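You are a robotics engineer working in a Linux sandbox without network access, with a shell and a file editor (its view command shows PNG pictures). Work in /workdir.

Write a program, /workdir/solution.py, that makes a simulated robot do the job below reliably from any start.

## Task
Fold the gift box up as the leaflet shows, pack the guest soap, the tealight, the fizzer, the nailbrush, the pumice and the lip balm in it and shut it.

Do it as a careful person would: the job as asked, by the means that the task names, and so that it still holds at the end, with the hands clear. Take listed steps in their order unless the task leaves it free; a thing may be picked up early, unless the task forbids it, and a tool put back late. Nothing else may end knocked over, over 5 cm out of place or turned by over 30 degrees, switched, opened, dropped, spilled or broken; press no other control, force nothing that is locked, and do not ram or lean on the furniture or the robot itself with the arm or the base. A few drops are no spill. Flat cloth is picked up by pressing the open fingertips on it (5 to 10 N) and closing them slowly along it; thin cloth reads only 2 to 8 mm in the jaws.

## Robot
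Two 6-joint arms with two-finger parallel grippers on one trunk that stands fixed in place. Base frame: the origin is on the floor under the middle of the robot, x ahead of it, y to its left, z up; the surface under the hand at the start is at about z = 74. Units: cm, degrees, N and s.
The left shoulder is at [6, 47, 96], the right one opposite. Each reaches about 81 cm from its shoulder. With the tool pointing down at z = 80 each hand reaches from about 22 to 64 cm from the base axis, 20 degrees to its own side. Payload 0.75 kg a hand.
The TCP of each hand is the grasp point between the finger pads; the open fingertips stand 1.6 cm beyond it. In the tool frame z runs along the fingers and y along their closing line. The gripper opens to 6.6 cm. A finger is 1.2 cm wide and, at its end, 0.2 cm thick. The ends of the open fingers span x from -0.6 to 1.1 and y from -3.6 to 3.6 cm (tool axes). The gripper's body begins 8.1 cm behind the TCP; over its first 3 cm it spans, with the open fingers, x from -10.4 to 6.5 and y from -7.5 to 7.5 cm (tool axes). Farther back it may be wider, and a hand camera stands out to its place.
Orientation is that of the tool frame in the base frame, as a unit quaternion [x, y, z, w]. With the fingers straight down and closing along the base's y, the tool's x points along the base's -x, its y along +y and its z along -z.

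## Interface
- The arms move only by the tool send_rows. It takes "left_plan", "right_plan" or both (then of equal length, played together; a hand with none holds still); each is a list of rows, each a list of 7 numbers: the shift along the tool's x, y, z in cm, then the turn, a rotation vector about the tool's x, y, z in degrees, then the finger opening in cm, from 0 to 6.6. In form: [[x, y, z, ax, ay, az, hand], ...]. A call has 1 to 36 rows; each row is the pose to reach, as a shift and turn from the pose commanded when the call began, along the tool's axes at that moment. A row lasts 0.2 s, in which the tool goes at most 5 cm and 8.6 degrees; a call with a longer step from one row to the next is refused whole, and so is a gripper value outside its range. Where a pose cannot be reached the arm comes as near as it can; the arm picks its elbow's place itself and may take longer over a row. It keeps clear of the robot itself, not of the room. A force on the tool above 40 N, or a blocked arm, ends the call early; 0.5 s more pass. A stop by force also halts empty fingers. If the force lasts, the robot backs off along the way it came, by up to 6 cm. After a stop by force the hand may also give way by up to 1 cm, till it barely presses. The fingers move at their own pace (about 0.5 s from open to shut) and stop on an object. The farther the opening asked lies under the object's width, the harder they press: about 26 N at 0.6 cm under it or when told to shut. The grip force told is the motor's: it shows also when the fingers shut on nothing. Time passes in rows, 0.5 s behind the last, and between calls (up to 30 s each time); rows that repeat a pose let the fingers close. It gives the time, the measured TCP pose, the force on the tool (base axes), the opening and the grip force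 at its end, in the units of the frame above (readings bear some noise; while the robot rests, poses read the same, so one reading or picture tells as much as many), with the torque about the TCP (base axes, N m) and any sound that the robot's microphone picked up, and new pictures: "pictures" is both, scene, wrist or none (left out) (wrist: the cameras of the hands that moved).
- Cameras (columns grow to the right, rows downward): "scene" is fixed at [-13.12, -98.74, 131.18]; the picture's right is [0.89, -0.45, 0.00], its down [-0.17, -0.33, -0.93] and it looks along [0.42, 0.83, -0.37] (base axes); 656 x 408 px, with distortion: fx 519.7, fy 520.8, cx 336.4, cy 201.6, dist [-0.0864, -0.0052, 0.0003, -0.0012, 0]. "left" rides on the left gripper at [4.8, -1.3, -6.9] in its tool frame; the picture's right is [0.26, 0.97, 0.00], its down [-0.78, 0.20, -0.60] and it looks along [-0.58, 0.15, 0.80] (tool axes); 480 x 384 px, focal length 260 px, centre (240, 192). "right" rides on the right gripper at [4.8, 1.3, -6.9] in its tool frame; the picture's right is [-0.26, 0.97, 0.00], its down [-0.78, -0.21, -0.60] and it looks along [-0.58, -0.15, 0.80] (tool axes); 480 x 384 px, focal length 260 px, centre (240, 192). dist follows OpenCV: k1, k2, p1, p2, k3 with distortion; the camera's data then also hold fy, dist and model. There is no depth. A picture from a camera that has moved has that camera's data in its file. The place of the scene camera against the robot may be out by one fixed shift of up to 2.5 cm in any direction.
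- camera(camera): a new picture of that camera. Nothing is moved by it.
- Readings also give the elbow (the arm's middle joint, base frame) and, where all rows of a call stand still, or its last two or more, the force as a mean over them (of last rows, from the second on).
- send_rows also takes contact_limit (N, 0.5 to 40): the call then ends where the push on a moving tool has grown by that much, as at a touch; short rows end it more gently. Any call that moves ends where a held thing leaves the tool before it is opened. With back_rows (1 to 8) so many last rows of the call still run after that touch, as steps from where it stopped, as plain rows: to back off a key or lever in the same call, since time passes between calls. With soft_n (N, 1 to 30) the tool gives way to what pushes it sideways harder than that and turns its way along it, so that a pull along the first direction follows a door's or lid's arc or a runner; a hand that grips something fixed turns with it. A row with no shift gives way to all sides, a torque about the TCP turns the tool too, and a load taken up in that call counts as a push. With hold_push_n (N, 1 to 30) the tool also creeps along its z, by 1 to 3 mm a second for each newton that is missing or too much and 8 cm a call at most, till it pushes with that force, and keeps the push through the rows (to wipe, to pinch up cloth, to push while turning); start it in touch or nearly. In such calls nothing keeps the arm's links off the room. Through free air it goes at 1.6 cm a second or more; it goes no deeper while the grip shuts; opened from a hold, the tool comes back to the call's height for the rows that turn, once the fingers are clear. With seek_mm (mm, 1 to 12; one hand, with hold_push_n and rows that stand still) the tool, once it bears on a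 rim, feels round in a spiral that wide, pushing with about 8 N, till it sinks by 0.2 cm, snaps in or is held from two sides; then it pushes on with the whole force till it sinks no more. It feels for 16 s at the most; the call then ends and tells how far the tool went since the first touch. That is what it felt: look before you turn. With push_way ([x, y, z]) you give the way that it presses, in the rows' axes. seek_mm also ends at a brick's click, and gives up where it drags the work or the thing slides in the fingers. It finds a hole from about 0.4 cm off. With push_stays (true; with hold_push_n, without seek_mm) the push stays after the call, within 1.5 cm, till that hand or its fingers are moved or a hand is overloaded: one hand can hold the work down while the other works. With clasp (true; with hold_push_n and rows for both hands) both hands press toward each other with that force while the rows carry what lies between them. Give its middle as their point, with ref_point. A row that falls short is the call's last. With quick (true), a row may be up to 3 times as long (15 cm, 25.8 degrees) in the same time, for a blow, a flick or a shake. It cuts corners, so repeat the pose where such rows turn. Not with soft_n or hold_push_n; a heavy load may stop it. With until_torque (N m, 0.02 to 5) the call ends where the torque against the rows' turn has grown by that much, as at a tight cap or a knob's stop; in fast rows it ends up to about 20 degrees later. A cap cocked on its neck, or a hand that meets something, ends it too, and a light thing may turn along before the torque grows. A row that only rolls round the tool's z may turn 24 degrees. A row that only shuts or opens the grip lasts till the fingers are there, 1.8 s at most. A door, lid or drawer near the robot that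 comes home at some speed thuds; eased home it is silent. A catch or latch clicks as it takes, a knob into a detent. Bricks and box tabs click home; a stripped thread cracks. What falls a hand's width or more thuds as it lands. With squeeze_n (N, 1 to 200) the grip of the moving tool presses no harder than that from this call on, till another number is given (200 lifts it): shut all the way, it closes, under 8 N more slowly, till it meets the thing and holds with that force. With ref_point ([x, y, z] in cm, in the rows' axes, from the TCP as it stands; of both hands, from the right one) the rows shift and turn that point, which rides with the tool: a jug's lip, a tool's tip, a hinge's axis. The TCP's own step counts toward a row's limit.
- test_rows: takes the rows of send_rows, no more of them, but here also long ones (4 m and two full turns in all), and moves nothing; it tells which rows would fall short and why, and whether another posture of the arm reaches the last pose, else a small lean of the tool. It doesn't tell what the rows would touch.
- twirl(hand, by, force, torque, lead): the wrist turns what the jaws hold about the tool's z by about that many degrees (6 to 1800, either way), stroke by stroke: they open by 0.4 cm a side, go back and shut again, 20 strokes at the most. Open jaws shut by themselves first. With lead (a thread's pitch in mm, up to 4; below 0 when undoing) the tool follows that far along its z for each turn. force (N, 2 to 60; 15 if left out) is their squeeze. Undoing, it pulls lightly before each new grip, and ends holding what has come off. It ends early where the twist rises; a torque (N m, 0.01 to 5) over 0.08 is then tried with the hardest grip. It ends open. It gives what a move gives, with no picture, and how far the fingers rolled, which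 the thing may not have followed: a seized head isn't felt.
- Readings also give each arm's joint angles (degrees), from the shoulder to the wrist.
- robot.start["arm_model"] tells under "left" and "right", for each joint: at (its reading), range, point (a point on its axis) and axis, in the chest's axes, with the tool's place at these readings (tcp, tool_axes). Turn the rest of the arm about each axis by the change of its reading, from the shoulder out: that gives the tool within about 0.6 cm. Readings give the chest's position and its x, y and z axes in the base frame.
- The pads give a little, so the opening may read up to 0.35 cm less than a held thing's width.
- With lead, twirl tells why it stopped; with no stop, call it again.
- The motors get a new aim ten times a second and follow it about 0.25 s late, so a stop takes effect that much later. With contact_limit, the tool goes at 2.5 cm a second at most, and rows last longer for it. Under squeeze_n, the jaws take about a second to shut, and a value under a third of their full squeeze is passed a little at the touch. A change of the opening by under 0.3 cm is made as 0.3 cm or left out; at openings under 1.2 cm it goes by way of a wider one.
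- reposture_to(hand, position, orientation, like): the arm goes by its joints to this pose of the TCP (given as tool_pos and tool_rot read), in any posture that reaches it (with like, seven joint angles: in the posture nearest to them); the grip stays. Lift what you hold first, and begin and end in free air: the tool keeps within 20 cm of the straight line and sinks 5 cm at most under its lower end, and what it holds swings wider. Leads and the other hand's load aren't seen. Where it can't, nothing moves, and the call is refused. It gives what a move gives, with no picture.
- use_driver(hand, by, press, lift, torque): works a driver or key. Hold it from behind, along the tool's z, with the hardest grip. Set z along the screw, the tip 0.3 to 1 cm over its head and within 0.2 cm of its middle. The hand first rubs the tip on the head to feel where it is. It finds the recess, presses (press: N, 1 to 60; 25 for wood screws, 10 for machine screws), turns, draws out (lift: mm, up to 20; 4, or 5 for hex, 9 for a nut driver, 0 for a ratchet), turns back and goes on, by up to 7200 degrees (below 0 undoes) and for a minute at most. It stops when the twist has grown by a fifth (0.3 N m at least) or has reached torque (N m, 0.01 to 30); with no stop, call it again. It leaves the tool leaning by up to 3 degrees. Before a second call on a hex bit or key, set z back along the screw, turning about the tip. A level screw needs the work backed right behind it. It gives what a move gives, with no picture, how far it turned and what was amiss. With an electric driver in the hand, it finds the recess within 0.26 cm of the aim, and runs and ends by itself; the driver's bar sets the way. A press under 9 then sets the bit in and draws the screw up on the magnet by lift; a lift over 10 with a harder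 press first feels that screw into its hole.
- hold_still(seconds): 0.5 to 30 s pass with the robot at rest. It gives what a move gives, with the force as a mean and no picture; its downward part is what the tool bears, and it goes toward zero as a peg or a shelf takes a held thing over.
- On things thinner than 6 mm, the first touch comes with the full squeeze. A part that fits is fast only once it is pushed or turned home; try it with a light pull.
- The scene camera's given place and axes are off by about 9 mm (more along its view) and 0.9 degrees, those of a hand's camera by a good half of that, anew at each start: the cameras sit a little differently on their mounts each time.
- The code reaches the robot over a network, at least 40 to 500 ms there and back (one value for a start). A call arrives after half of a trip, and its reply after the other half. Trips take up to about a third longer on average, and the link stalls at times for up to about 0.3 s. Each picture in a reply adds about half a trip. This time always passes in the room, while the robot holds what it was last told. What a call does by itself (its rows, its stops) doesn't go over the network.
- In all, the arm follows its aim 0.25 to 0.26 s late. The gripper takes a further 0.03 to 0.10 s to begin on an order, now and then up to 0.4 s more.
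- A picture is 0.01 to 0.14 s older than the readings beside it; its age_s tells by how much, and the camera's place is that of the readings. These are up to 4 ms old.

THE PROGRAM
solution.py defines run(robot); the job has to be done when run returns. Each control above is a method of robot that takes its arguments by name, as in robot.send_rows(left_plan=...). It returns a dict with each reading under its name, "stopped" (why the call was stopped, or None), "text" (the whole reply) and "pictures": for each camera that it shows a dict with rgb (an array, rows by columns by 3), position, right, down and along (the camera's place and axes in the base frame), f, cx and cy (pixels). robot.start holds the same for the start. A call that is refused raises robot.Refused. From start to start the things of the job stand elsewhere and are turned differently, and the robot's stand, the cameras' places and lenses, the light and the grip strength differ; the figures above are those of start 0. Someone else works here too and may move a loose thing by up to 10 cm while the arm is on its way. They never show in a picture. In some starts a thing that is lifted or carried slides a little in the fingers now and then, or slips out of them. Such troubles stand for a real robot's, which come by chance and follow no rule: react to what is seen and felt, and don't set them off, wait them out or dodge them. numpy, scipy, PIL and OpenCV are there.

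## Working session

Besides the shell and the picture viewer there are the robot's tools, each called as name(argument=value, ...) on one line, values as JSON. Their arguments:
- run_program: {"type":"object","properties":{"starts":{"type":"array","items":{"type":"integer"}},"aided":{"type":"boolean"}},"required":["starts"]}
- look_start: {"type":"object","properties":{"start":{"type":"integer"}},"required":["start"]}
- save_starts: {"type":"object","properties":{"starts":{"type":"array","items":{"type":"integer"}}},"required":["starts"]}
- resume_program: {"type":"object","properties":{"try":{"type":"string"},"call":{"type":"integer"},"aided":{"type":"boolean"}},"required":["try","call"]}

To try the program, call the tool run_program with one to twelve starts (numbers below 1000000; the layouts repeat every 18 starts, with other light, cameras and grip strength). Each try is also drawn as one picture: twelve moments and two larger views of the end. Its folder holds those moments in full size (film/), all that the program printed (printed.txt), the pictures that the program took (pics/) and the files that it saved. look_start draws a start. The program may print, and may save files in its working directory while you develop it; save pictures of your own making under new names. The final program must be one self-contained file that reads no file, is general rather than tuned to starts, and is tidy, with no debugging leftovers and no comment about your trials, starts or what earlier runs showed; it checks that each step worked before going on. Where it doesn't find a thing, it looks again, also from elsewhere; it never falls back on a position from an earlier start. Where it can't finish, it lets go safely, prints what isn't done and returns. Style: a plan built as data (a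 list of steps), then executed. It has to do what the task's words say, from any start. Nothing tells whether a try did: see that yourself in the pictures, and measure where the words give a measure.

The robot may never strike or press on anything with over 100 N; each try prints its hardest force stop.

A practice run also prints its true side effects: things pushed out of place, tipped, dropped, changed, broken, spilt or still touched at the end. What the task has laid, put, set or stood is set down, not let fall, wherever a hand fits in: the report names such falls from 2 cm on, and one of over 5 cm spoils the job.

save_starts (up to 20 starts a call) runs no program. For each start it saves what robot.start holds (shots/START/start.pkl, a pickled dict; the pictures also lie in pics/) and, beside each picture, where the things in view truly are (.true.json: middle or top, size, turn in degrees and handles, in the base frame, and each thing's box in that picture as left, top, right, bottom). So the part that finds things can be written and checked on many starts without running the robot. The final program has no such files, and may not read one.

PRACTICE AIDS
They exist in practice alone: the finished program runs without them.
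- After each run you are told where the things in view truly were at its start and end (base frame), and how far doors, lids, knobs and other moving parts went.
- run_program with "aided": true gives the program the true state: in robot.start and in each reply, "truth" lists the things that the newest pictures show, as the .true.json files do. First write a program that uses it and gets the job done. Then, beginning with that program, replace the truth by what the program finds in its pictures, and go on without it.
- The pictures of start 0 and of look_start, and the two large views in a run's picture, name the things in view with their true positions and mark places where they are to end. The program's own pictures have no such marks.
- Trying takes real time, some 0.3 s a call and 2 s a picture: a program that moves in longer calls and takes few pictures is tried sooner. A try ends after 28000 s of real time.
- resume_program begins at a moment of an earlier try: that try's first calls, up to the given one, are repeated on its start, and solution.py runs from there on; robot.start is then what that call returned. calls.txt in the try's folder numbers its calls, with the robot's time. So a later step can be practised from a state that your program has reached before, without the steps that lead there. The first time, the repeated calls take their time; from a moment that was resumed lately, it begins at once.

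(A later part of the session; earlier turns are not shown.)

```bash
cd /workdir; ls; ls runs; wc -l src/* dev/* exp/*; cat src/a_geom.py src/b_arm.py src/c_hands.py
```

```text
dev
exp
pics
runs
shots
solution.py
src
start0
v
002_start0
003_start0
004_start2
004_start5
005_start2
   92 src/a_geom.py
  118 src/b_arm.py
  113 src/c_hands.py
   59 src/d_view.py
  150 src/e_blank.py
   55 src/f_survey.py
   40 dev/bot1.py
    9 dev/build.py
   19 dev/cam.py
   82 dev/flatfit.py
   39 dev/harness.py
   34 dev/kin.py
   27 dev/lib0.py
   12 dev/mont.py
   17 dev/rect.py
   22 dev/t1.py
   13 dev/t2.py
   19 dev/t3.py
   37 dev/t4.py
   17 dev/t5.py
   28 dev/t6.py
   12 dev/t7.py
   59 dev/t8.py
   10 dev/t9.py
   14 exp/e1.py
 1097 total
import numpy as np
import cv2
from scipy.ndimage import map_coordinates
from scipy.spatial.transform import Rotation

TABLE = 74.0
UP = np.array([0.0, 0.0, 1.0])


class Failed(Exception):
    """A step could not be done."""


# ---------------------------------------------------------------- geometry

def vec(*parts):
    return np.array(parts, float)


def unit(v):
    v = np.asarray(v, float)
    return v / np.linalg.norm(v)


def cos(angle):
    return np.cos(np.radians(angle))


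def sin(angle):
    return np.sin(np.radians(angle))


def heading(v):
    return float(np.degrees(np.arctan2(v[1], v[0])))


def wrap(angle):
    return (angle + 180.0) % 360.0 - 180.0


def rot_x(a):
    c, s = cos(a), sin(a)
    return np.array([[1, 0, 0], [0, c, -s], [0, s, c]])


def rot_y(a):
    c, s = cos(a), sin(a)
    return np.array([[c, 0, s], [0, 1, 0], [-s, 0, c]])


def rot_z(a):
    c, s = cos(a), sin(a)
    return np.array([[c, -s, 0], [s, c, 0], [0, 0, 1]])


def turn(v):
    """The matrix of a rotation vector in degrees."""
    x, y, z = v
    angle = (x * x + y * y + z * z) ** 0.5
    if angle < 1e-9:
        return np.eye(3)
    k = np.array([[0, -z, y], [z, 0, -x], [-y, x, 0]]) / angle
    return np.eye(3) + sin(angle) * k + (1 - cos(angle)) * (k @ k)


def turn_vector(rot):
    return Rotation.from_matrix(rot).as_rotvec(degrees=True)


def tool_axes(along, back):
    """The tool's axes from the way its fingers point and the side that its camera is on."""
    z = unit(along)
    x = unit(back - z * (back @ z))
    return np.column_stack([x, np.cross(z, x), z])


def leaning(azimuth, lean, roll):
    """Fingers that point down but for a lean toward an azimuth; at no roll the camera is under them."""
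    return rot_z(azimuth) @ rot_y(180 - lean) @ rot_z(roll)


def solve(residuals, guess, mean, spread, noise, reach, rounds=3):
    """Gauss-Newton with a prior, in which residuals beyond reach count less. Gives values and covariance."""
    x = np.array(guess, float)
    for _ in range(rounds):
        r = residuals(x)
        jac = np.column_stack([(residuals(x + step) - r) / 1e-3 for step in np.diag(spread * 1e-3)])
        weight = 1 / (1 + (r / reach) ** 2) / noise ** 2
        normal = jac.T @ (jac * weight[:, None]) + np.eye(len(x))
        x = x - spread * np.linalg.solve(normal, jac.T @ (weight * r) + (x - mean) / spread)
    return x, np.linalg.inv(normal) * np.outer(spread, spread)


# ---------------------------------------------------------------- the arms

UPPER_ARM = vec(6, 0, 30)
FOREARM = 30.0
WRIST_TO_TCP = 20.0
TIP = vec(0.4, 0, 1.6)
WIDE_OPEN = 6.6
JOINT_RANGE = np.array([[-170, 170], [-100, 66], [19, 172], [-168, 168], [10, 120], [-168, 168]])
JOINT_FRICTION = vec(0.27, 0.74, 0.48, 0.25, 0.13, 0.35)
JOINT_SAG = vec(0, 1.6, 0.53, 0.48, 0.3, 0)
# Joint offsets, shift and tilt of the shoulder, shift and turn of the camera on its mount.
CALIBRATION_SPREAD = vec(1.5, 1.5, 1.5, 4, 3, 4, 0.8, 0.8, 0.8, 0.5, 0.5, 0.5, 0.5, 0.6, 0.4, 0.4, 0.4)


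class Arm:
    """An arm's kinematics, its calibration and what it was last told. Poses are those of the fingertips."""

    def __init__(self, name, reply):
        self.name = name
        self.sign = 1 if name == "right" else -1
        self.shoulder = vec(6, -47 * self.sign, 96)
        self.calibration = np.zeros(len(CALIBRATION_SPREAD))
        self.opening = WIDE_OPEN
        self.read(reply)
        self.take_up()

    def read(self, reply):
        self.joints = np.array(reply[self.name + "_joint angles"], float)[[0, 1, 3, 4, 5, 6]]
        self.gap = float(reply[self.name + "_opening"])
        self.force = np.array(reply[self.name + "_wrist_force"], float)

    def take_up(self):
        """Go on from the readings, where the command is not known."""
        self.aim = self.joints.copy()
        self.drag = np.zeros(6)
        self.command = self.nominal(self.joints)[:2]
        self.known = False

    def nominal(self, q):
        """TCP, tool axes, elbow and wrist of the ideal arm."""
        upper = rot_z(self.sign * q[0]) @ rot_y(q[1])
        elbow = self.shoulder + upper @ UPPER_ARM
        fore = upper @ rot_y(q[2])
        wrist = elbow + FOREARM * fore[:, 2]
        rot = fore @ rot_z(self.sign * q[3]) @ rot_y(q[4]) @ rot_z(self.sign * q[5])
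        return wrist + WRIST_TO_TCP * rot[:, 2], rot, elbow, wrist

    def pose(self, q=None, calibration=None):
        """Where the fingertips truly are at these readings."""
        c = self.calibration if calibration is None else calibration
        tcp, rot, _, _ = self.nominal((self.joints if q is None else q) + c[:6])
        tilt = turn((c[9], c[10], 0))
        return self.shoulder + c[6:9] + tilt @ (tcp + rot @ TIP - self.shoulder), tilt @ rot

    @property
    def goal(self):
        return self.pose(self.aim)

    def mount(self, calibration=None):
        """The camera's place and axes, from the fingertips."""
        c = self.calibration if calibration is None else calibration
        s = self.sign
        axes = np.array([[-0.2565 * s, -0.775, -0.5775], [0.9665, -0.2058 * s, -0.1531 * s], [0, -0.5975, 0.8019]])
        return vec(4.8, 1.3 * s, -6.9) - TIP + c[11:14], turn(c[14:17]) @ axes

    def camera(self, q, calibration=None):
        tip, rot = self.pose(q, calibration)
        place, axes = self.mount(calibration)
        return tip + rot @ place, rot @ axes

    def reach(self, tips, rots):
        """The readings at which the fingertips have these poses, and how far inside its range each lies."""
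        c = self.calibration
        tilt = turn((c[9], c[10], 0))
        rots = tilt.T @ np.asarray(rots)
        wrist = (np.asarray(tips) - self.shoulder - c[6:9]) @ tilt - rots @ (TIP + WRIST_TO_TCP * UP)
        upper = np.linalg.norm(UPPER_ARM)
        crank = np.arctan2(UPPER_ARM[0], UPPER_ARM[2])
        stretch = (np.sum(wrist ** 2, -1) - upper ** 2 - FOREARM ** 2) / (2 * upper * FOREARM)
        bend = np.arccos(np.clip(stretch, -1, 1))
        azimuth = np.arctan2(wrist[..., 1], wrist[..., 0])
        rise = (np.arctan2(np.hypot(wrist[..., 0], wrist[..., 1]), wrist[..., 2])
                - np.arctan2(FOREARM * np.sin(bend), upper + FOREARM * np.cos(bend)))
        ca, sa, cp, sp = np.cos(azimuth), np.sin(azimuth), np.cos(rise + bend), np.sin(rise + bend)
        fore = np.stack([np.stack([ca * cp, sa * cp, -sp], -1), np.stack([-sa, ca, 0 * ca], -1),
                         np.stack([ca * sp, sa * sp, cp], -1)], -2)
        m = fore @ rots
        q = np.degrees(np.stack([self.sign * azimuth, rise - crank, bend + crank,
                                 self.sign * np.arctan2(m[..., 1, 2], m[..., 0, 2]),
                                 np.arccos(np.clip(m[..., 2, 2], -1, 1)),
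                                 self.sign * np.arctan2(m[..., 2, 1], -m[..., 2, 0])], -1)) - c[:6]
        margin = np.minimum(q - JOINT_RANGE[:, 0], JOINT_RANGE[:, 1] - q).min(-1)
        return q, margin - 100 * np.maximum(stretch - 1, 0)

    def sag(self, q):
        """How far the weight of the arm turns each joint past its command."""
        _, rot, elbow, wrist = self.nominal(q)
        base = rot_z(self.sign * q[0])
        fore = base @ rot_y(q[1] + q[2])
        hand = 9 * rot[:, 2]

        def moment(axis, lever):
            return lever[0] * axis[1] - lever[1] * axis[0]

        beyond_elbow = 1.3 * (wrist - elbow) + 0.9 * hand
        return JOINT_SAG * vec(0, moment(base[:, 1], 2.1 * (elbow - self.shoulder) + beyond_elbow) / 100,
                               moment(base[:, 1], beyond_elbow) / 50,
                               self.sign * moment(fore[:, 2], hand) / 9,
                               moment((fore @ rot_z(self.sign * q[3]))[:, 1], hand) / 9, 0)

    def order(self, q):
        """Aim at these readings: the command makes up for sag and for friction the way each joint turns."""
        self.drag = np.clip(self.drag + (q - self.aim) / (0.3 * JOINT_FRICTION), -1, 1)
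        self.aim = q
        self.command = self.nominal(q - self.sag(q) + JOINT_FRICTION * self.drag)[:2]
        return self.command


HAND_CORNERS = np.array([(x, y, z) for x, y in ((-10.8, 2.5), (-10.8, -2.5), (6.1, 2.5), (6.1, -2.5), (-2, 7.5), (2, 7.5),
                                                (-2, -7.5), (2, -7.5)) for z in (-9.7, -13)] + [(0, 3.5, 0), (0, -3.5, 0)])


def between(a, b, count):
    """Poses from just after a up to b, along a straight line."""
    spin = turn_vector(a[1].T @ b[1])
    return [(a[0] + (b[0] - a[0]) * t, a[1] @ turn(spin * t)) for t in np.arange(1, count + 1) / count]


class Hands:
    """Plays paths of both arms as rows and keeps the last reply."""

    def __init__(self, robot):
        self.robot = robot
        self.reply = robot.start
        self.left, self.right = self.arms = [Arm(name, robot.start) for name in ("left", "right")]

    def other(self, arm):
        return self.left if arm is self.right else self.right

    def take(self, reply):
        self.reply = reply
        for arm in self.arms:
            arm.read(reply)

    def anchor(self, arm):
        """Make the arm's command known by giving it outright; the hand has to be in free air."""
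        if arm.known:
            return
        tcp, rot = arm.order(arm.aim)
        like = np.insert(arm.aim, 2, 0)
        self.take(self.robot.reposture_to(hand=arm.name, position=tcp.tolist(), like=like.tolist(),
                                          orientation=Rotation.from_matrix(rot).as_quat().tolist()))
        arm.known = True

    def line(self, arm, poses, speed, start=None):
        """Rows (readings, opening) through poses (tip, axes[, opening]) at a speed in cm a second."""
        rows = []
        last, opening = (arm.goal, arm.opening) if start is None else (arm.pose(start[0]), start[1])
        for pose in poses:
            count = int(np.ceil(max(np.linalg.norm(pose[0] - last[0]) / min(0.2 * speed, 2.5),
                                    np.linalg.norm(turn_vector(last[1].T @ pose[1])) / 5, 1) - 1e-6))
            steps = between(last, pose, count)
            q, margin = arm.reach([s[0] for s in steps], [s[1] for s in steps])
            if margin.min() < -4:
                raise Failed("the %s arm can't reach %s" % (arm.name, np.round(pose[0], 1)))
            opening = pose[2] if len(pose) > 2 else opening
            rows += [(joints, opening) for joints in q]
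            last = pose
        return rows

    def swing(self, arm, q, opening, start=None, above=TABLE + 7):
        """Rows that take the joints evenly to these readings, with the shoulder raised to stay above a height."""
        begin = arm.aim if start is None else start[0]

        def lowest(joints):
            tip, rot = arm.pose(joints)
            return tip[2] + (HAND_CORNERS @ rot[2]).min()

        def course(t, lift):
            return begin + (q - begin) * t - vec(0, lift * np.sin(np.pi * t), 0, 0, 0, 0)

        times = np.linspace(0, 1, 9)
        above = min(above, lowest(begin), lowest(q)) - 0.1
        lift = next((k for k in range(0, 30, 2) if all(lowest(course(t, k)) > above for t in times)), 30)
        poses = [arm.nominal(course(t, lift))[:2] for t in times]
        pace = max(max(np.linalg.norm(b[0] - a[0]) / 4.5, np.linalg.norm(turn_vector(a[1].T @ b[1])) / 13)
                   for a, b in zip(poses, poses[1:]))
        count = int(np.ceil(max(8 * pace, np.abs(q - begin).max() / 14, 1)))
        return [(course(t, lift), opening) for t in np.arange(1, count + 1) / count]

    def play(self, plans, rest=0, **options):
        """Play the rows of one or both arms together; rest adds still rows. Says whether all were played."""
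        plans = {arm: rows for arm, rows in plans.items() if rows}
        if not plans:
            return True
        length = max(map(len, plans.values())) + rest
        plans = {arm: rows + rows[-1:] * (length - len(rows)) for arm, rows in plans.items()}
        pictures = options.pop("pictures", None)
        for first in range(0, length, 36):
            call = dict(options)
            if pictures and first + 36 >= length:
                call["pictures"] = pictures
            for arm, rows in plans.items():
                last = tcp, rot = arm.command
                call[arm.name + "_plan"] = plan = []
                for q, opening in rows[first:first + 36]:
                    now = arm.order(q)
                    if (np.linalg.norm(now[0] - last[0]) > 4.9
                            or np.linalg.norm(turn_vector(last[1].T @ now[1])) > 8.4):
                        call["quick"] = True
                    plan.append([*map(float, rot.T @ (now[0] - tcp)), *map(float, turn_vector(rot.T @ now[1])),
                                 float(np.clip(opening, 0, WIDE_OPEN))])
                    last, arm.opening = now, opening
            self.take(self.robot.send_rows(**call))
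            if self.reply["stopped"] or "out of reach" in self.reply["text"]:
                for arm in plans:
                    arm.take_up()
                return False
        return True

    def move(self, arm, poses, speed=8.0, **options):
        return self.play({arm: self.line(arm, poses, speed)}, **options)

    def view(self, arm):
        """What the arm's camera sees now."""
        picture = self.reply.get("pictures", {}).get(arm.name)
        if picture is None:
            picture = self.robot.camera(camera=arm.name)["pictures"][arm.name]
        return View(picture, arm)
```

```bash
cd /workdir; cat src/d_view.py src/e_blank.py src/f_survey.py; cat dev/build.py dev/harness.py exp/e1.py dev/mont.py; ls runs/005_start2 runs/005_start2/pics
```

```text
# ---------------------------------------------------------------- pictures

class View:
    """A picture with its camera, and which of its pixels are card and which are robot."""

    def __init__(self, picture, arm=None):
        self.arm = arm
        self.rgb = np.asarray(picture["rgb"])
        self.focal = vec(picture["f"], picture.get("fy", picture["f"]))
        self.centre = vec(picture["cx"], picture["cy"])
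        self.dist = picture.get("dist")
        if arm is None:
            self.camera = (np.array(picture["position"], float),
                           np.column_stack([picture[k] for k in ("right", "down", "along")]))
        else:
            self.joints, self.gap = arm.joints.copy(), arm.gap
            self.camera = arm.camera(self.joints)
        colour = self.rgb.astype(np.float32)
        self.chroma = (colour[..., 1] + colour[..., 2]) / 2 - colour[..., 0]
        self.value = colour.max(2)
        self.card = self.chroma > 0.25 * (self.value + 8)
        dark = cv2.morphologyEx(((self.value < 78) & ~self.card).astype(np.uint8), cv2.MORPH_OPEN, np.ones((7, 7)))
        self.hidden = cv2.dilate(dark, np.ones((7, 7))) > 0

    def project(self, points, camera=None):
        place, axes = camera or self.camera
        local = (points - place) @ axes
        flat = local[..., :2] / np.maximum(local[..., 2:], 1e-2)
        if self.dist is not None:
            r2 = np.minimum(np.sum(flat ** 2, -1, keepdims=True), 1.5)
            flat = flat * (1 + self.dist[0] * r2 + self.dist[1] * r2 ** 2)
        return self.centre + self.focal * flat

    def lookup(self, image, pixels, outside=0.0):
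        return map_coordinates(image.astype(np.float32), [pixels[..., 1] - 0.5, pixels[..., 0] - 0.5],
                               order=1, cval=outside)

    def across(self, points, outward, along, camera=None):
        """The pixels of edge points and the picture's directions square to the edge and out of it."""
        pixels = self.project(points, camera)
        tangent = self.project(points + 0.02 * along, camera) - pixels
        normal = np.column_stack([tangent[:, 1], -tangent[:, 0]])
        normal /= np.linalg.norm(normal, axis=1, keepdims=True) + 1e-9
        side = np.sum(normal * (self.project(points + 0.02 * outward, camera) - pixels), 1)
        return pixels, normal * np.where(side < 0, -1, 1)[:, None]

    def card_edges(self, pixels, normals, window):
        """Where the card ends along each normal, nearest to the pixel: which were found, and their offsets."""
        steps = np.arange(-window - 3, window + 3.01, 0.5)
        ray = pixels[:, None] + normals[:, None] * steps[None, :, None]
        card = self.lookup(self.card, ray) >= 0.5
        free = self.lookup(self.hidden, ray, 1.0) < 0.1
        edge = card[:, 6:-7] & ~card[:, 7:-6] & card[:, :-13] & ~card[:, 12:-1] & free[:, 12:-1] & free[:, 7:-6]
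        nearest = np.where(edge, np.abs(steps[6:-7]), 1e3).argmin(1)
        profile = np.take_along_axis(self.lookup(self.chroma, ray), nearest[:, None] + np.arange(13), 1)
        share = np.clip(profile / np.maximum(profile[:, :2].mean(1, keepdims=True), 1), 0, 1)
        return edge.any(1), steps[nearest] - 0.25 + 0.5 * share.sum(1)


# ---------------------------------------------------------------- the flat blank and the calibration

CARD = 0.3
# Half the outline in the box's own axes: x across the box, y toward the lid.
OUTLINE = [[(0, -17.4), (3.2, -17.4)], [(3.4, -17.7), (6.4, -17.7)], [(6.6, -17.4), (8.64, -17.4), (8.82, -12.11)],
           [(9.35, -12.99), (12.8, -12.99), (13.7, -11.0), (13.7, -7.07)], [(13.89, -7.07), (13.89, 7.07)],
           [(13.7, 7.07), (13.7, 10.4), (12.7, 12.35), (9.35, 12.35)],
           [(9.6, 12.87), (10.68, 13.72), (11.65, 15.03), (12.6, 16.85), (12.62, 23.62), (8.72, 25.22)],
           [(8.2, 25.9), (7.12, 29.8), (0, 29.8)]]
GRID_CORNER = vec(-10, -75)
GRID_SIZE = 130, 150


def outline_samples():
    """Points on the blank's outline, with the ways out of it and along it."""
    samples = []
    for chain in OUTLINE:
        for a, b in zip(np.array(chain), np.array(chain[1:])):
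            length = np.linalg.norm(b - a)
            t = (b - a) / length
            for s in np.linspace(0.25, length - 0.25, max(2, int(length / 0.5))):
                for m in (1, -1):
                    samples.append([(m * (a[0] + t[0] * s), a[1] + t[1] * s, CARD), (m * t[1], -t[0], 0),
                                    (m * t[0], t[1], 0)])
    return np.array(samples).transpose(1, 0, 2)


def finger_samples():
    """Points on the outline of the open fingers, from the fingertips, with the ways out of it and along it."""
    samples = []
    for m in (1, -1):
        for a, b, out, count in (((0.87, 3.56, 1.6), (1.63, 5.04, -2), (1, 0, 0.3), 12),
                                 ((-0.07, 3.27, 1.6), (0.87, 3.27, 1.6), (0, -1, 0), 6),
                                 ((-1.68, 3.71, -3), (-0.07, 3.27, 1.6), (0, -1, 0), 12)):
            a, b, out = (np.array(v) * (1, m, 1) for v in (a, b, out))
            samples += [(a + (b - a) * t - TIP, out, b - a) for t in np.linspace(0.15, 0.85, count)]
    return np.array(samples).transpose(1, 0, 2)


BLANK_EDGE = outline_samples()
FINGER_EDGE = finger_samples()


def on_table(place, points):
    """Points of the box's axes in the base frame; place is its x, y and turn."""
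    return points @ rot_z(place[2]).T + (place[0], place[1], TABLE)


def card_map(view):
    """The table from above, a cell a centimetre: 1 where the view shows card, -1 where it shows none."""
    x, y = np.meshgrid(*(np.arange(n) for n in GRID_SIZE), indexing="ij")
    pixels = view.project(np.dstack([x + GRID_CORNER[0], y + GRID_CORNER[1], np.full(x.shape, TABLE)]))
    return view.lookup(np.where(view.card, 1.0, np.where(view.hidden, 0.0, -1.0)), pixels)


def match_blank(evidence, near, shift, spin):
    """The blank's place that best covers the card in a map, within a shift and a spin of another."""
    half = np.concatenate(OUTLINE)
    polygon = np.concatenate([half, half[::-1] * (-1, 1)])
    best = -np.inf, None
    for angle in near[2] + np.arange(-spin, spin + 0.1, 3):
        mask = np.zeros((65, 65), np.uint8)
        corners = (polygon @ rot_z(angle)[:2, :2].T + 32)[:, ::-1]
        cv2.fillPoly(mask, [np.round(corners * 16).astype(np.int32)], 255, cv2.LINE_AA, 4)
        score = cv2.matchTemplate(evidence, cv2.erode(mask, np.ones((2, 2))) / np.float32(255), cv2.TM_CCORR)
        x, y = np.meshgrid(*(np.arange(n) + 31.5 + c for n, c in zip(score.shape, GRID_CORNER)), indexing="ij")
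        away = np.hypot(x - near[0], y - near[1]) / shift
        score = np.where(away > 1, -np.inf, score - 4 * away ** 2 - 4 * ((angle - near[2]) / spin) ** 2)
        k = np.unravel_index(score.argmax(), score.shape)
        if score[k] > best[0]:
            best = score[k], vec(x[k], y[k], wrap(angle))
    return best


def trace_blank(view, place):
    """Fit the blank's outline to one picture. Gives the share of it that fits and the edge points found."""
    points, outward, along = BLANK_EDGE
    origin = rot_z(place[2]).T @ (view.camera[0] - (place[0], place[1], TABLE)), rot_z(place[2]).T @ view.camera[1]
    pivot = origin[0] + origin[1][:, 2] * origin[0][2] / max(-origin[1][2, 2], 0.5)

    def camera(x):
        return pivot + turn(x[3:]) @ (origin[0] - pivot) + x[:3], turn(x[3:]) @ origin[1]

    x = np.zeros(6)
    for window in (30, 22, 15, 10, 6, 4, 3):
        pixels, normals = view.across(points, outward, along, camera(x))
        found, offset = view.card_edges(pixels, normals, window)
        if found.sum() < 20:
            return 0.0, None
        target = (pixels + normals * offset[:, None])[found]

        def miss(values):
            return np.sum((view.project(points[found], camera(values)) - target) * normals[found], 1)

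        x, _ = solve(miss, x, 0, vec(2, 2, 1.5, 5, 5, 5), 2.0, window / 5)
    good = np.abs(miss(x)) < 1.0
    in_sight = np.all([view.lookup(view.hidden, pixels + k * normals, 1.0) < 0.1 for k in (-4, 4)], 0)
    return good.sum() / max(in_sight.sum(), 40), (points[found][good], target[good], normals[found][good])


def trace_fingers(views):
    """The edge points of the open fingers in an arm's pictures, or None."""
    view, arm = views[0], views[0].arm
    green = np.mean([v.rgb[..., 1] for v in views], 0)
    points, outward, along = FINGER_EDGE
    place, axes = arm.mount()
    best = 0, None
    for guess in [vec(0, 0, 0)] + [vec(x, y, 0) for x in (-0.6, 0.6) for y in (-0.5, 0.5)]:
        x = guess
        for window in (40, 30, 20, 10, 6, 4):
            pixels, normals = view.across(points, outward, along, (place + x, axes))
            steps = np.arange(-window, window + 0.01, 0.5)
            level = view.lookup(green, pixels[:, None] + normals[:, None] * steps[None, :, None], 50.0)
            rise = (level[:, 4:] - level[:, :-4]) * (level[:, :-4] < 90)
            peak = np.clip(rise.argmax(1), 2, rise.shape[1] - 3)
            weight = np.maximum(np.take_along_axis(rise, peak[:, None] + np.arange(-2, 3), 1), 1e-3)
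            target = pixels + normals * (steps[peak + 2] + weight @ np.arange(-1, 1.1, 0.5) / weight.sum(1))[:, None]
            found = weight.max(1) > 20

            def miss(values):
                return np.sum((view.project(points, (place + values, axes)) - target) * normals, 1) * found

            x, _ = solve(miss, x, 0, vec(0.6, 0.6, 0.6), 1.0, window / 6)
        good = found & (np.abs(miss(x)) < 1.0)
        if good.sum() > best[0]:
            best = good.sum(), (points[good], target[good], normals[good])
    return best[1] if best[0] > 0.6 * len(points) else None


def adjust(arms, place, traced, fingers):
    """Fit both arms' calibration and the blank's place to all traced pictures. Gives the place and each miss."""
    size = len(CALIBRATION_SPREAD)

    def misses(x):
        own = dict(zip(arms, x[3:].reshape(-1, size)))
        parts = [np.sum((view.project(on_table(x, points), view.arm.camera(view.joints, own[view.arm])) - target)
                        * normals, 1) for view, (points, target, normals) in traced]
        return parts + [2 * np.sum((view.project(points, view.arm.mount(own[view.arm])) - target) * normals, 1)
                        for view, (points, target, normals) in fingers]

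    x = np.concatenate([place] + [arm.calibration for arm in arms])
    mean = np.concatenate([place, np.zeros(size * len(arms))])
    spread = np.concatenate([vec(10, 10, 20)] + [CALIBRATION_SPREAD] * len(arms))
    for reach in (40, 10, 3):
        x, _ = solve(lambda values: np.concatenate(misses(values)), x, mean, spread, 4.0, reach, 2)
    for arm, values in zip(arms, x[3:].reshape(-1, size)):
        arm.calibration = values
    return x[:3], [float(np.sqrt(np.mean(part ** 2))) for part in misses(x)[:len(traced)]]


def survey_postures(arm, place, count):
    """Well spread postures, on the arm's own side, from which its camera sees much of the blank's outline."""
    rng = np.random.default_rng(0)
    middle = on_table(place, vec(0, 6, 0))
    tries = 1500
    tips = middle + rng.uniform((-14, 8, 9), (6, 22, 22), (tries, 3)) * (1, -arm.sign, 1)
    rots = np.array([leaning(arm.sign * a, b, c) for a, b, c in rng.uniform((-10, 0, -180), (130, 55, 180), (tries, 3))])
    q, margin = arm.reach(tips, rots)
    corners = tips[:, None] + HAND_CORNERS @ rots.transpose(0, 2, 1)
    fit = ((margin > 8) & (np.abs(q[:, 3]) < 70) & (corners[..., 2].min(1) > TABLE + 7) & (corners[..., 0].min(1) > 21)
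           & (corners[..., 0].max(1) < 54) & ((-arm.sign * (corners[..., 1] - middle[1])).min(1) > 5))
    outline = on_table(place, BLANK_EDGE[0])
    useful = []
    for joints in q[fit]:
        position, axes = arm.camera(joints)
        local = (outline - position) @ axes
        u, v = (local[:, :2] / np.maximum(local[:, 2:], 1e-2)).T
        seen = (np.abs(u) < 0.85) & (v > -0.68) & (v < np.where(np.abs(u) < 0.25, 0.6, -0.25)) & (local[:, 2] < 42)
        useful.append(seen.sum())
    q = q[fit][np.argsort(useful)[::-1][:max(fit.sum() // 3, 3 * count)]]
    chosen = [q[0]]
    while len(chosen) < count:
        apart = np.linalg.norm((q[:, None] - np.array(chosen)) / vec(12, 12, 20, 18, 14, 70), axis=2).min(1)
        chosen.append(q[apart.argmax()])
    return sorted(chosen, key=lambda joints: joints[5])


def survey(hands):
    """Find the flat blank and calibrate both arms and their cameras on it. Gives the blank's place."""
    start = hands.robot.start["pictures"]
    evidence = sum(card_map(view) for view in [View(start["scene"])] + [View(start[a.name], a) for a in hands.arms])
    places = [match_blank(evidence, vec(42, 0, angle), 30, 60)[1] for angle in (0, 180)]
    postures = {arm: survey_postures(arm, places[0], 7) for arm in hands.arms}
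    for arm in hands.arms:
        hands.anchor(arm)
    views = []
    for k in range(7):
        hands.play({arm: hands.swing(arm, postures[arm][k], WIDE_OPEN) for arm in hands.arms}, 2, pictures="wrist")
        views += [hands.view(arm) for arm in hands.arms]
    maps = [card_map(view) for view in views]
    options = []
    for place in places:
        traces = [trace_blank(view, match_blank(m, place, 9, 15)[1]) for view, m in zip(views, maps)]
        options.append((sum(share for share, _ in traces), place, traces))
        print('survey', place, np.round([share for share, _ in traces], 2))
    _, place, traces = max(options, key=lambda option: option[0])
    traced = [(view, edge) for view, (share, edge) in zip(views, traces) if share > 0.6]
    fingers = [(views[k], trace_fingers(views[k::2])) for k in (0, 1)]
    place, misses = adjust(hands.arms, place, traced, [f for f in fingers if f[1] is not None])
    print('adjusted', place, np.round(misses, 2))
    for arm in hands.arms:
        print(arm.name, arm.calibration.round(2))
    return place

# usage: build.py experiment.py [run checkpoint]
import sys,glob,base64,zlib,pickle
src=''.join(open(f).read() for f in sorted(glob.glob('/workdir/src/*.py')))
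state=''
if len(sys.argv)>2:
    raw=open(f'/workdir/runs/{sys.argv[2]}/ck_{sys.argv[3]}.pkl','rb').read(); state=base64.b64encode(zlib.compress(raw)).decode()
    print('resume call',pickle.loads(raw)['n'])
out=src+'\nSTATE=%r\n'%state+open('/workdir/dev/harness.py').read()+open(sys.argv[1]).read()
compile(out,'solution.py','exec'); open('/workdir/solution.py','w').write(out)

import pickle, base64, zlib, time
np.set_printoptions(suppress=True, linewidth=200, precision=2)
class Rec:
    """records every call"""
    def __init__(s, robot, n0=0):
        s.robot=robot; s.start=robot.start; s.Refused=robot.Refused; s.log=[]; s.n=n0; s.truth={}; s.fresh={}; s.hands=None
        s.eat(robot.start)
    def eat(s, r):
        if r.get('truth') and r.get('pictures'):
            s.fresh={t['name'].replace('gift box ',''):t for t in r['truth']}; s.truth.update(s.fresh)
    def __getattr__(s, k):
        f=getattr(s.robot,k)
        def g(**kw):
            r=f(**kw); s.n+=1; s.eat(r)
            e=dict(n=s.n,call=k,kw=kw,reply={a:b for a,b in r.items() if a!='pictures'},pics=list(r.get('pictures',{})))
            if s.hands is not None: e['arms']={a.name:dict(aim=a.aim.copy(),cal=a.calibration.copy(),drag=a.drag.copy()) for a in s.hands.arms}
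            s.log.append(e)
            if r.get('stopped') or 'out of reach' in r.get('text','') or 'sound' in r.get('text',''):
                print('  !!',s.n,r.get('stopped'),[l for l in r['text'].split('\n') if 'reach' in l or 'sound' in l])
            return r
        return g
    def save(s): pickle.dump(s.log,open('log.pkl','wb'))
    def angles(s):
        ab=lambda k:''.join(w[0] for w in k.split()).upper() if ' ' in k else k
        b=s.fresh.get('gift box',{})
        return ' '.join('%s=%.0f'%(ab(k),t['now']) for k,t in sorted(s.fresh.items()) if 'now' in t)+' box %s %s tilt %s'%(b.get('centre'),b.get('yaw'),b.get('tilt'))
def checkpoint(rec, hands, name, **more):
    st=dict(n=rec.n,arms=[dict(a.__dict__) for a in hands.arms],**more)
    pickle.dump(st,open('ck_%s.pkl'%name,'wb')); print('checkpoint',name,'call',rec.n,'t',hands.reply.get('time'))
def begin(robot):
    st=pickle.loads(zlib.decompress(base64.b64decode(STATE))) if STATE else None
    rec=Rec(robot,st['n'] if st else 0); hands=Hands(rec); rec.hands=hands
    if st:
        for a,d in zip(hands.arms,st['arms']): a.__dict__.update(d)
    return rec,hands,st
def show(hands,arm,tag=''):
    p,R=arm.pose(); g,G=arm.goal
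    print(tag,hands.robot.n,arm.name[0],'goal',g.round(2),'err',(p-g).round(2),turn_vector(R@G.T).round(1),'dq',(arm.joints-arm.aim).round(1),'F',arm.force,'gap',arm.gap)
def run(robot):
    rec,hands,st=begin(robot)
    try:
        place=survey(hands); print(rec.truth['gift box'])
        L,R=hands.arms
        for a in hands.arms: show(hands,a)
        checkpoint(rec,hands,'survey',place=place)
        # photograph the left hand with the right camera
        def q(a,p,r): 
            j,m=a.reach(p,r); print('margin',m,j); return j
        for roll,o in ((0,6.6),(90,0),(-90,6.6),(0,0)):
            hands.play({L:hands.swing(L,q(L,vec(38,8,86),leaning(-90,0,roll)),o),R:hands.swing(R,q(R,vec(38,-10,88),leaning(90,65,0)),6.6)},2,pictures='both')
            for a in hands.arms: show(hands,a)
    finally: rec.save()
import sys,glob,os
from PIL import Image,ImageDraw
def mont(fs,out,cols=4,sc=1.0):
    ims=[Image.open(f).convert('RGB') for f in fs]
    w=int(max(i.width for i in ims)*sc);h=int(max(i.height for i in ims)*sc)
    W=Image.new('RGB',(w*min(cols,len(ims)),h*((len(ims)+cols-1)//cols)))
    for k,(f,i) in enumerate(zip(fs,ims)):
        i=i.resize((int(i.width*sc),int(i.height*sc)),Image.LANCZOS); ImageDraw.Draw(i).text((2,2),os.path.basename(f),fill=(255,0,255))
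        W.paste(i,(w*(k%cols),h*(k//cols)))
    W.save(out)
if __name__=='__main__':
    mont(sys.argv[3:],'v/a.png',int(sys.argv[1]),float(sys.argv[2]))
runs/005_start2:
calls.txt
ck_survey.pkl
film
film.png
log.pkl
pics
printed.txt
solution.py

runs/005_start2/pics:
000_left.json
000_left.png
000_right.json
000_right.png
000_scene.json
000_scene.png
003_left.json
003_left.png
003_right.json
003_right.png
005_left.json
005_left.png
005_right.json
005_right.png
006_left.json
006_left.png
006_right.json
006_right.png
008_left.json
008_left.png
008_right.json
008_right.png
009_left.json
009_left.png
009_right.json
009_right.png
011_left.json
011_left.png
011_right.json
011_right.png
012_left.json
012_left.png
012_right.json
012_right.png
014_left.json
014_left.png
014_right.json
014_right.png
014_scene.json
014_scene.png
015_left.json
015_left.png
015_right.json
015_right.png
015_scene.json
015_scene.png
016_left.json
016_left.png
016_right.json
016_right.png
016_scene.json
016_scene.png
017_left.json
017_left.png
017_right.json
017_right.png
017_scene.json
017_scene.png
```

```bash
cd /workdir; python3 dev/mont.py 2 1.0 runs/005_start2/pics/01[4-7]_right.png; cp v/a.png v/b.png; python3 dev/mont.py 2 1.0 runs/005_start2/pics/01[4-7]_scene.png; cat runs/005_start2/printed.txt | head -50
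```

```text
survey [ 40.5 -17.5 -12. ] [0.51 0.28 0.33 0.3  0.33 0.47 0.46 0.34 0.46 0.2  0.38 0.36 0.31 0.21]
survey [ 43.5  -5.5 171. ] [0.98 0.28 0.97 1.01 0.94 0.99 0.92 0.98 0.56 1.   0.95 1.01 0.92 0.98]
adjusted [ 44.53  -4.84 172.66] [0.44 0.54 0.33 0.33 0.32 0.65 0.4  0.34 0.65 0.37 0.78 0.35]
left [-0.64 -0.12  0.02  0.09  1.6  -3.66  0.37 -0.1   0.21  0.29 -0.24  0.71 -0.24 -0.93 -0.01  0.38  0.18]
right [ 1.49  0.18 -0.98 -3.98 -1.89 -3.59 -0.38  0.09  0.06 -0.21  0.31  0.02  0.52  0.4   0.24 -0.19  0.02]
{'name': 'gift box', 'centre': [44.0, -4.9, 74.1], 'size': [18.3, 14.8, 0.3], 'yaw': 172.0, 'tilt': 0, 'foot_top_z': [74.0, 74.3]}
 9 l goal [35.74 10.39 85.27] err [ 0.12  0.06 -0.04] [-0.1 -0.3  0.3] dq [-0.1 -0.1  0.2  0.2 -0.4 -0.3] F [ 8.2 -7.4 -4.1] gap 6.6
 9 r goal [ 41.33 -30.07  94.2 ] err [-0.01  0.06  0.08] [ 0.4 -0.1 -0.3] dq [ 0.1 -0.1  0.2  0.9 -0.1 -0.4] F [ 7.1  2.8 -0.6] gap 6.6
checkpoint survey call 9 t 29.6
margin 31.045521536279175 [ 51.73  34.95  74.09   0.29  69.38 -35.38]
margin 35.2712313397428 [  26.9    24.08  117.42   99.     55.08 -132.73]
 10 l goal [38.  8. 86.] err [-0.07  0.04 -0.09] [ 0.2  0.  -0.4] dq [ 0.1  0.   0.1 -0.1  0.  -0.3] F [-7.2  9.8  0.3] gap 6.6
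 10 r goal [ 38. -10.  88.] err [ 0.01  0.04 -0.1 ] [-0.  -0.  -0.2] dq [ 0.1  0.1  0.1  0.4 -0.2 -0.3] F [-5.8 -3.2  3.5] gap 6.6
margin 32.152936710552495 [  51.8    33.85   76.06    0.3    68.52 -125.31]
margin 35.2712313397428 [  26.9    24.08  117.42   99.     55.08 -132.73]
 11 l goal [38.  8. 86.] err [ 0.15  0.03 -0.05] [ 0.2 -0.3  0.1] dq [ 0.   0.2 -0.2 -0.4 -0.   0.2] F [  9.4 -10.9  -1.9] gap 0.0
 11 r goal [ 38. -10.  88.] err [ 0.05  0.11 -0.04] [ 0.2 -0.  -0.1] dq [ 0.1  0.2 -0.1  0.4  0.  -0.3] F [-5.  -2.3  4. ] gap 6.6
margin 31.15613748483318 [51.09 34.84 74.3   0.29 69.29 53.98]
margin 35.2712313397428 [  26.9    24.08  117.42   99.     55.08 -132.73]
 12 l goal [38.  8. 86.] err [ 0.01  0.08 -0.01] [ 0.2 -0.1 -0.1] dq [ 0.  -0.   0.1 -0.2  0.   0. ] F [-7.2  7.9 -0.1] gap 6.55
 12 r goal [ 38. -10.  88.] err [ 0.09  0.13 -0.07] [ 0.2 -0.  -0.1] dq [ 0.1  0.3 -0.2  0.4  0.  -0.3] F [-4.  -2.1  2.8] gap 6.6
margin 31.045521536279175 [ 51.73  34.95  74.09   0.29  69.38 -35.38]
margin 35.2712313397428 [  26.9    24.08  117.42   99.     55.08 -132.73]
 13 l goal [38.  8. 86.] err [ 0.07  0.04 -0.08] [ 0.3 -0.2 -0.2] dq [ 0.1  0.1 -0.1 -0.4  0.  -0. ] F [-3.5  5.6  0.3] gap 0.0
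 13 r goal [ 38. -10.  88.] err [ 0.05  0.2  -0.05] [ 0.2 -0.  -0.1] dq [ 0.2  0.3 -0.2  0.5  0.  -0.3] F [-2.7 -2.2  2.8] gap 6.6
```

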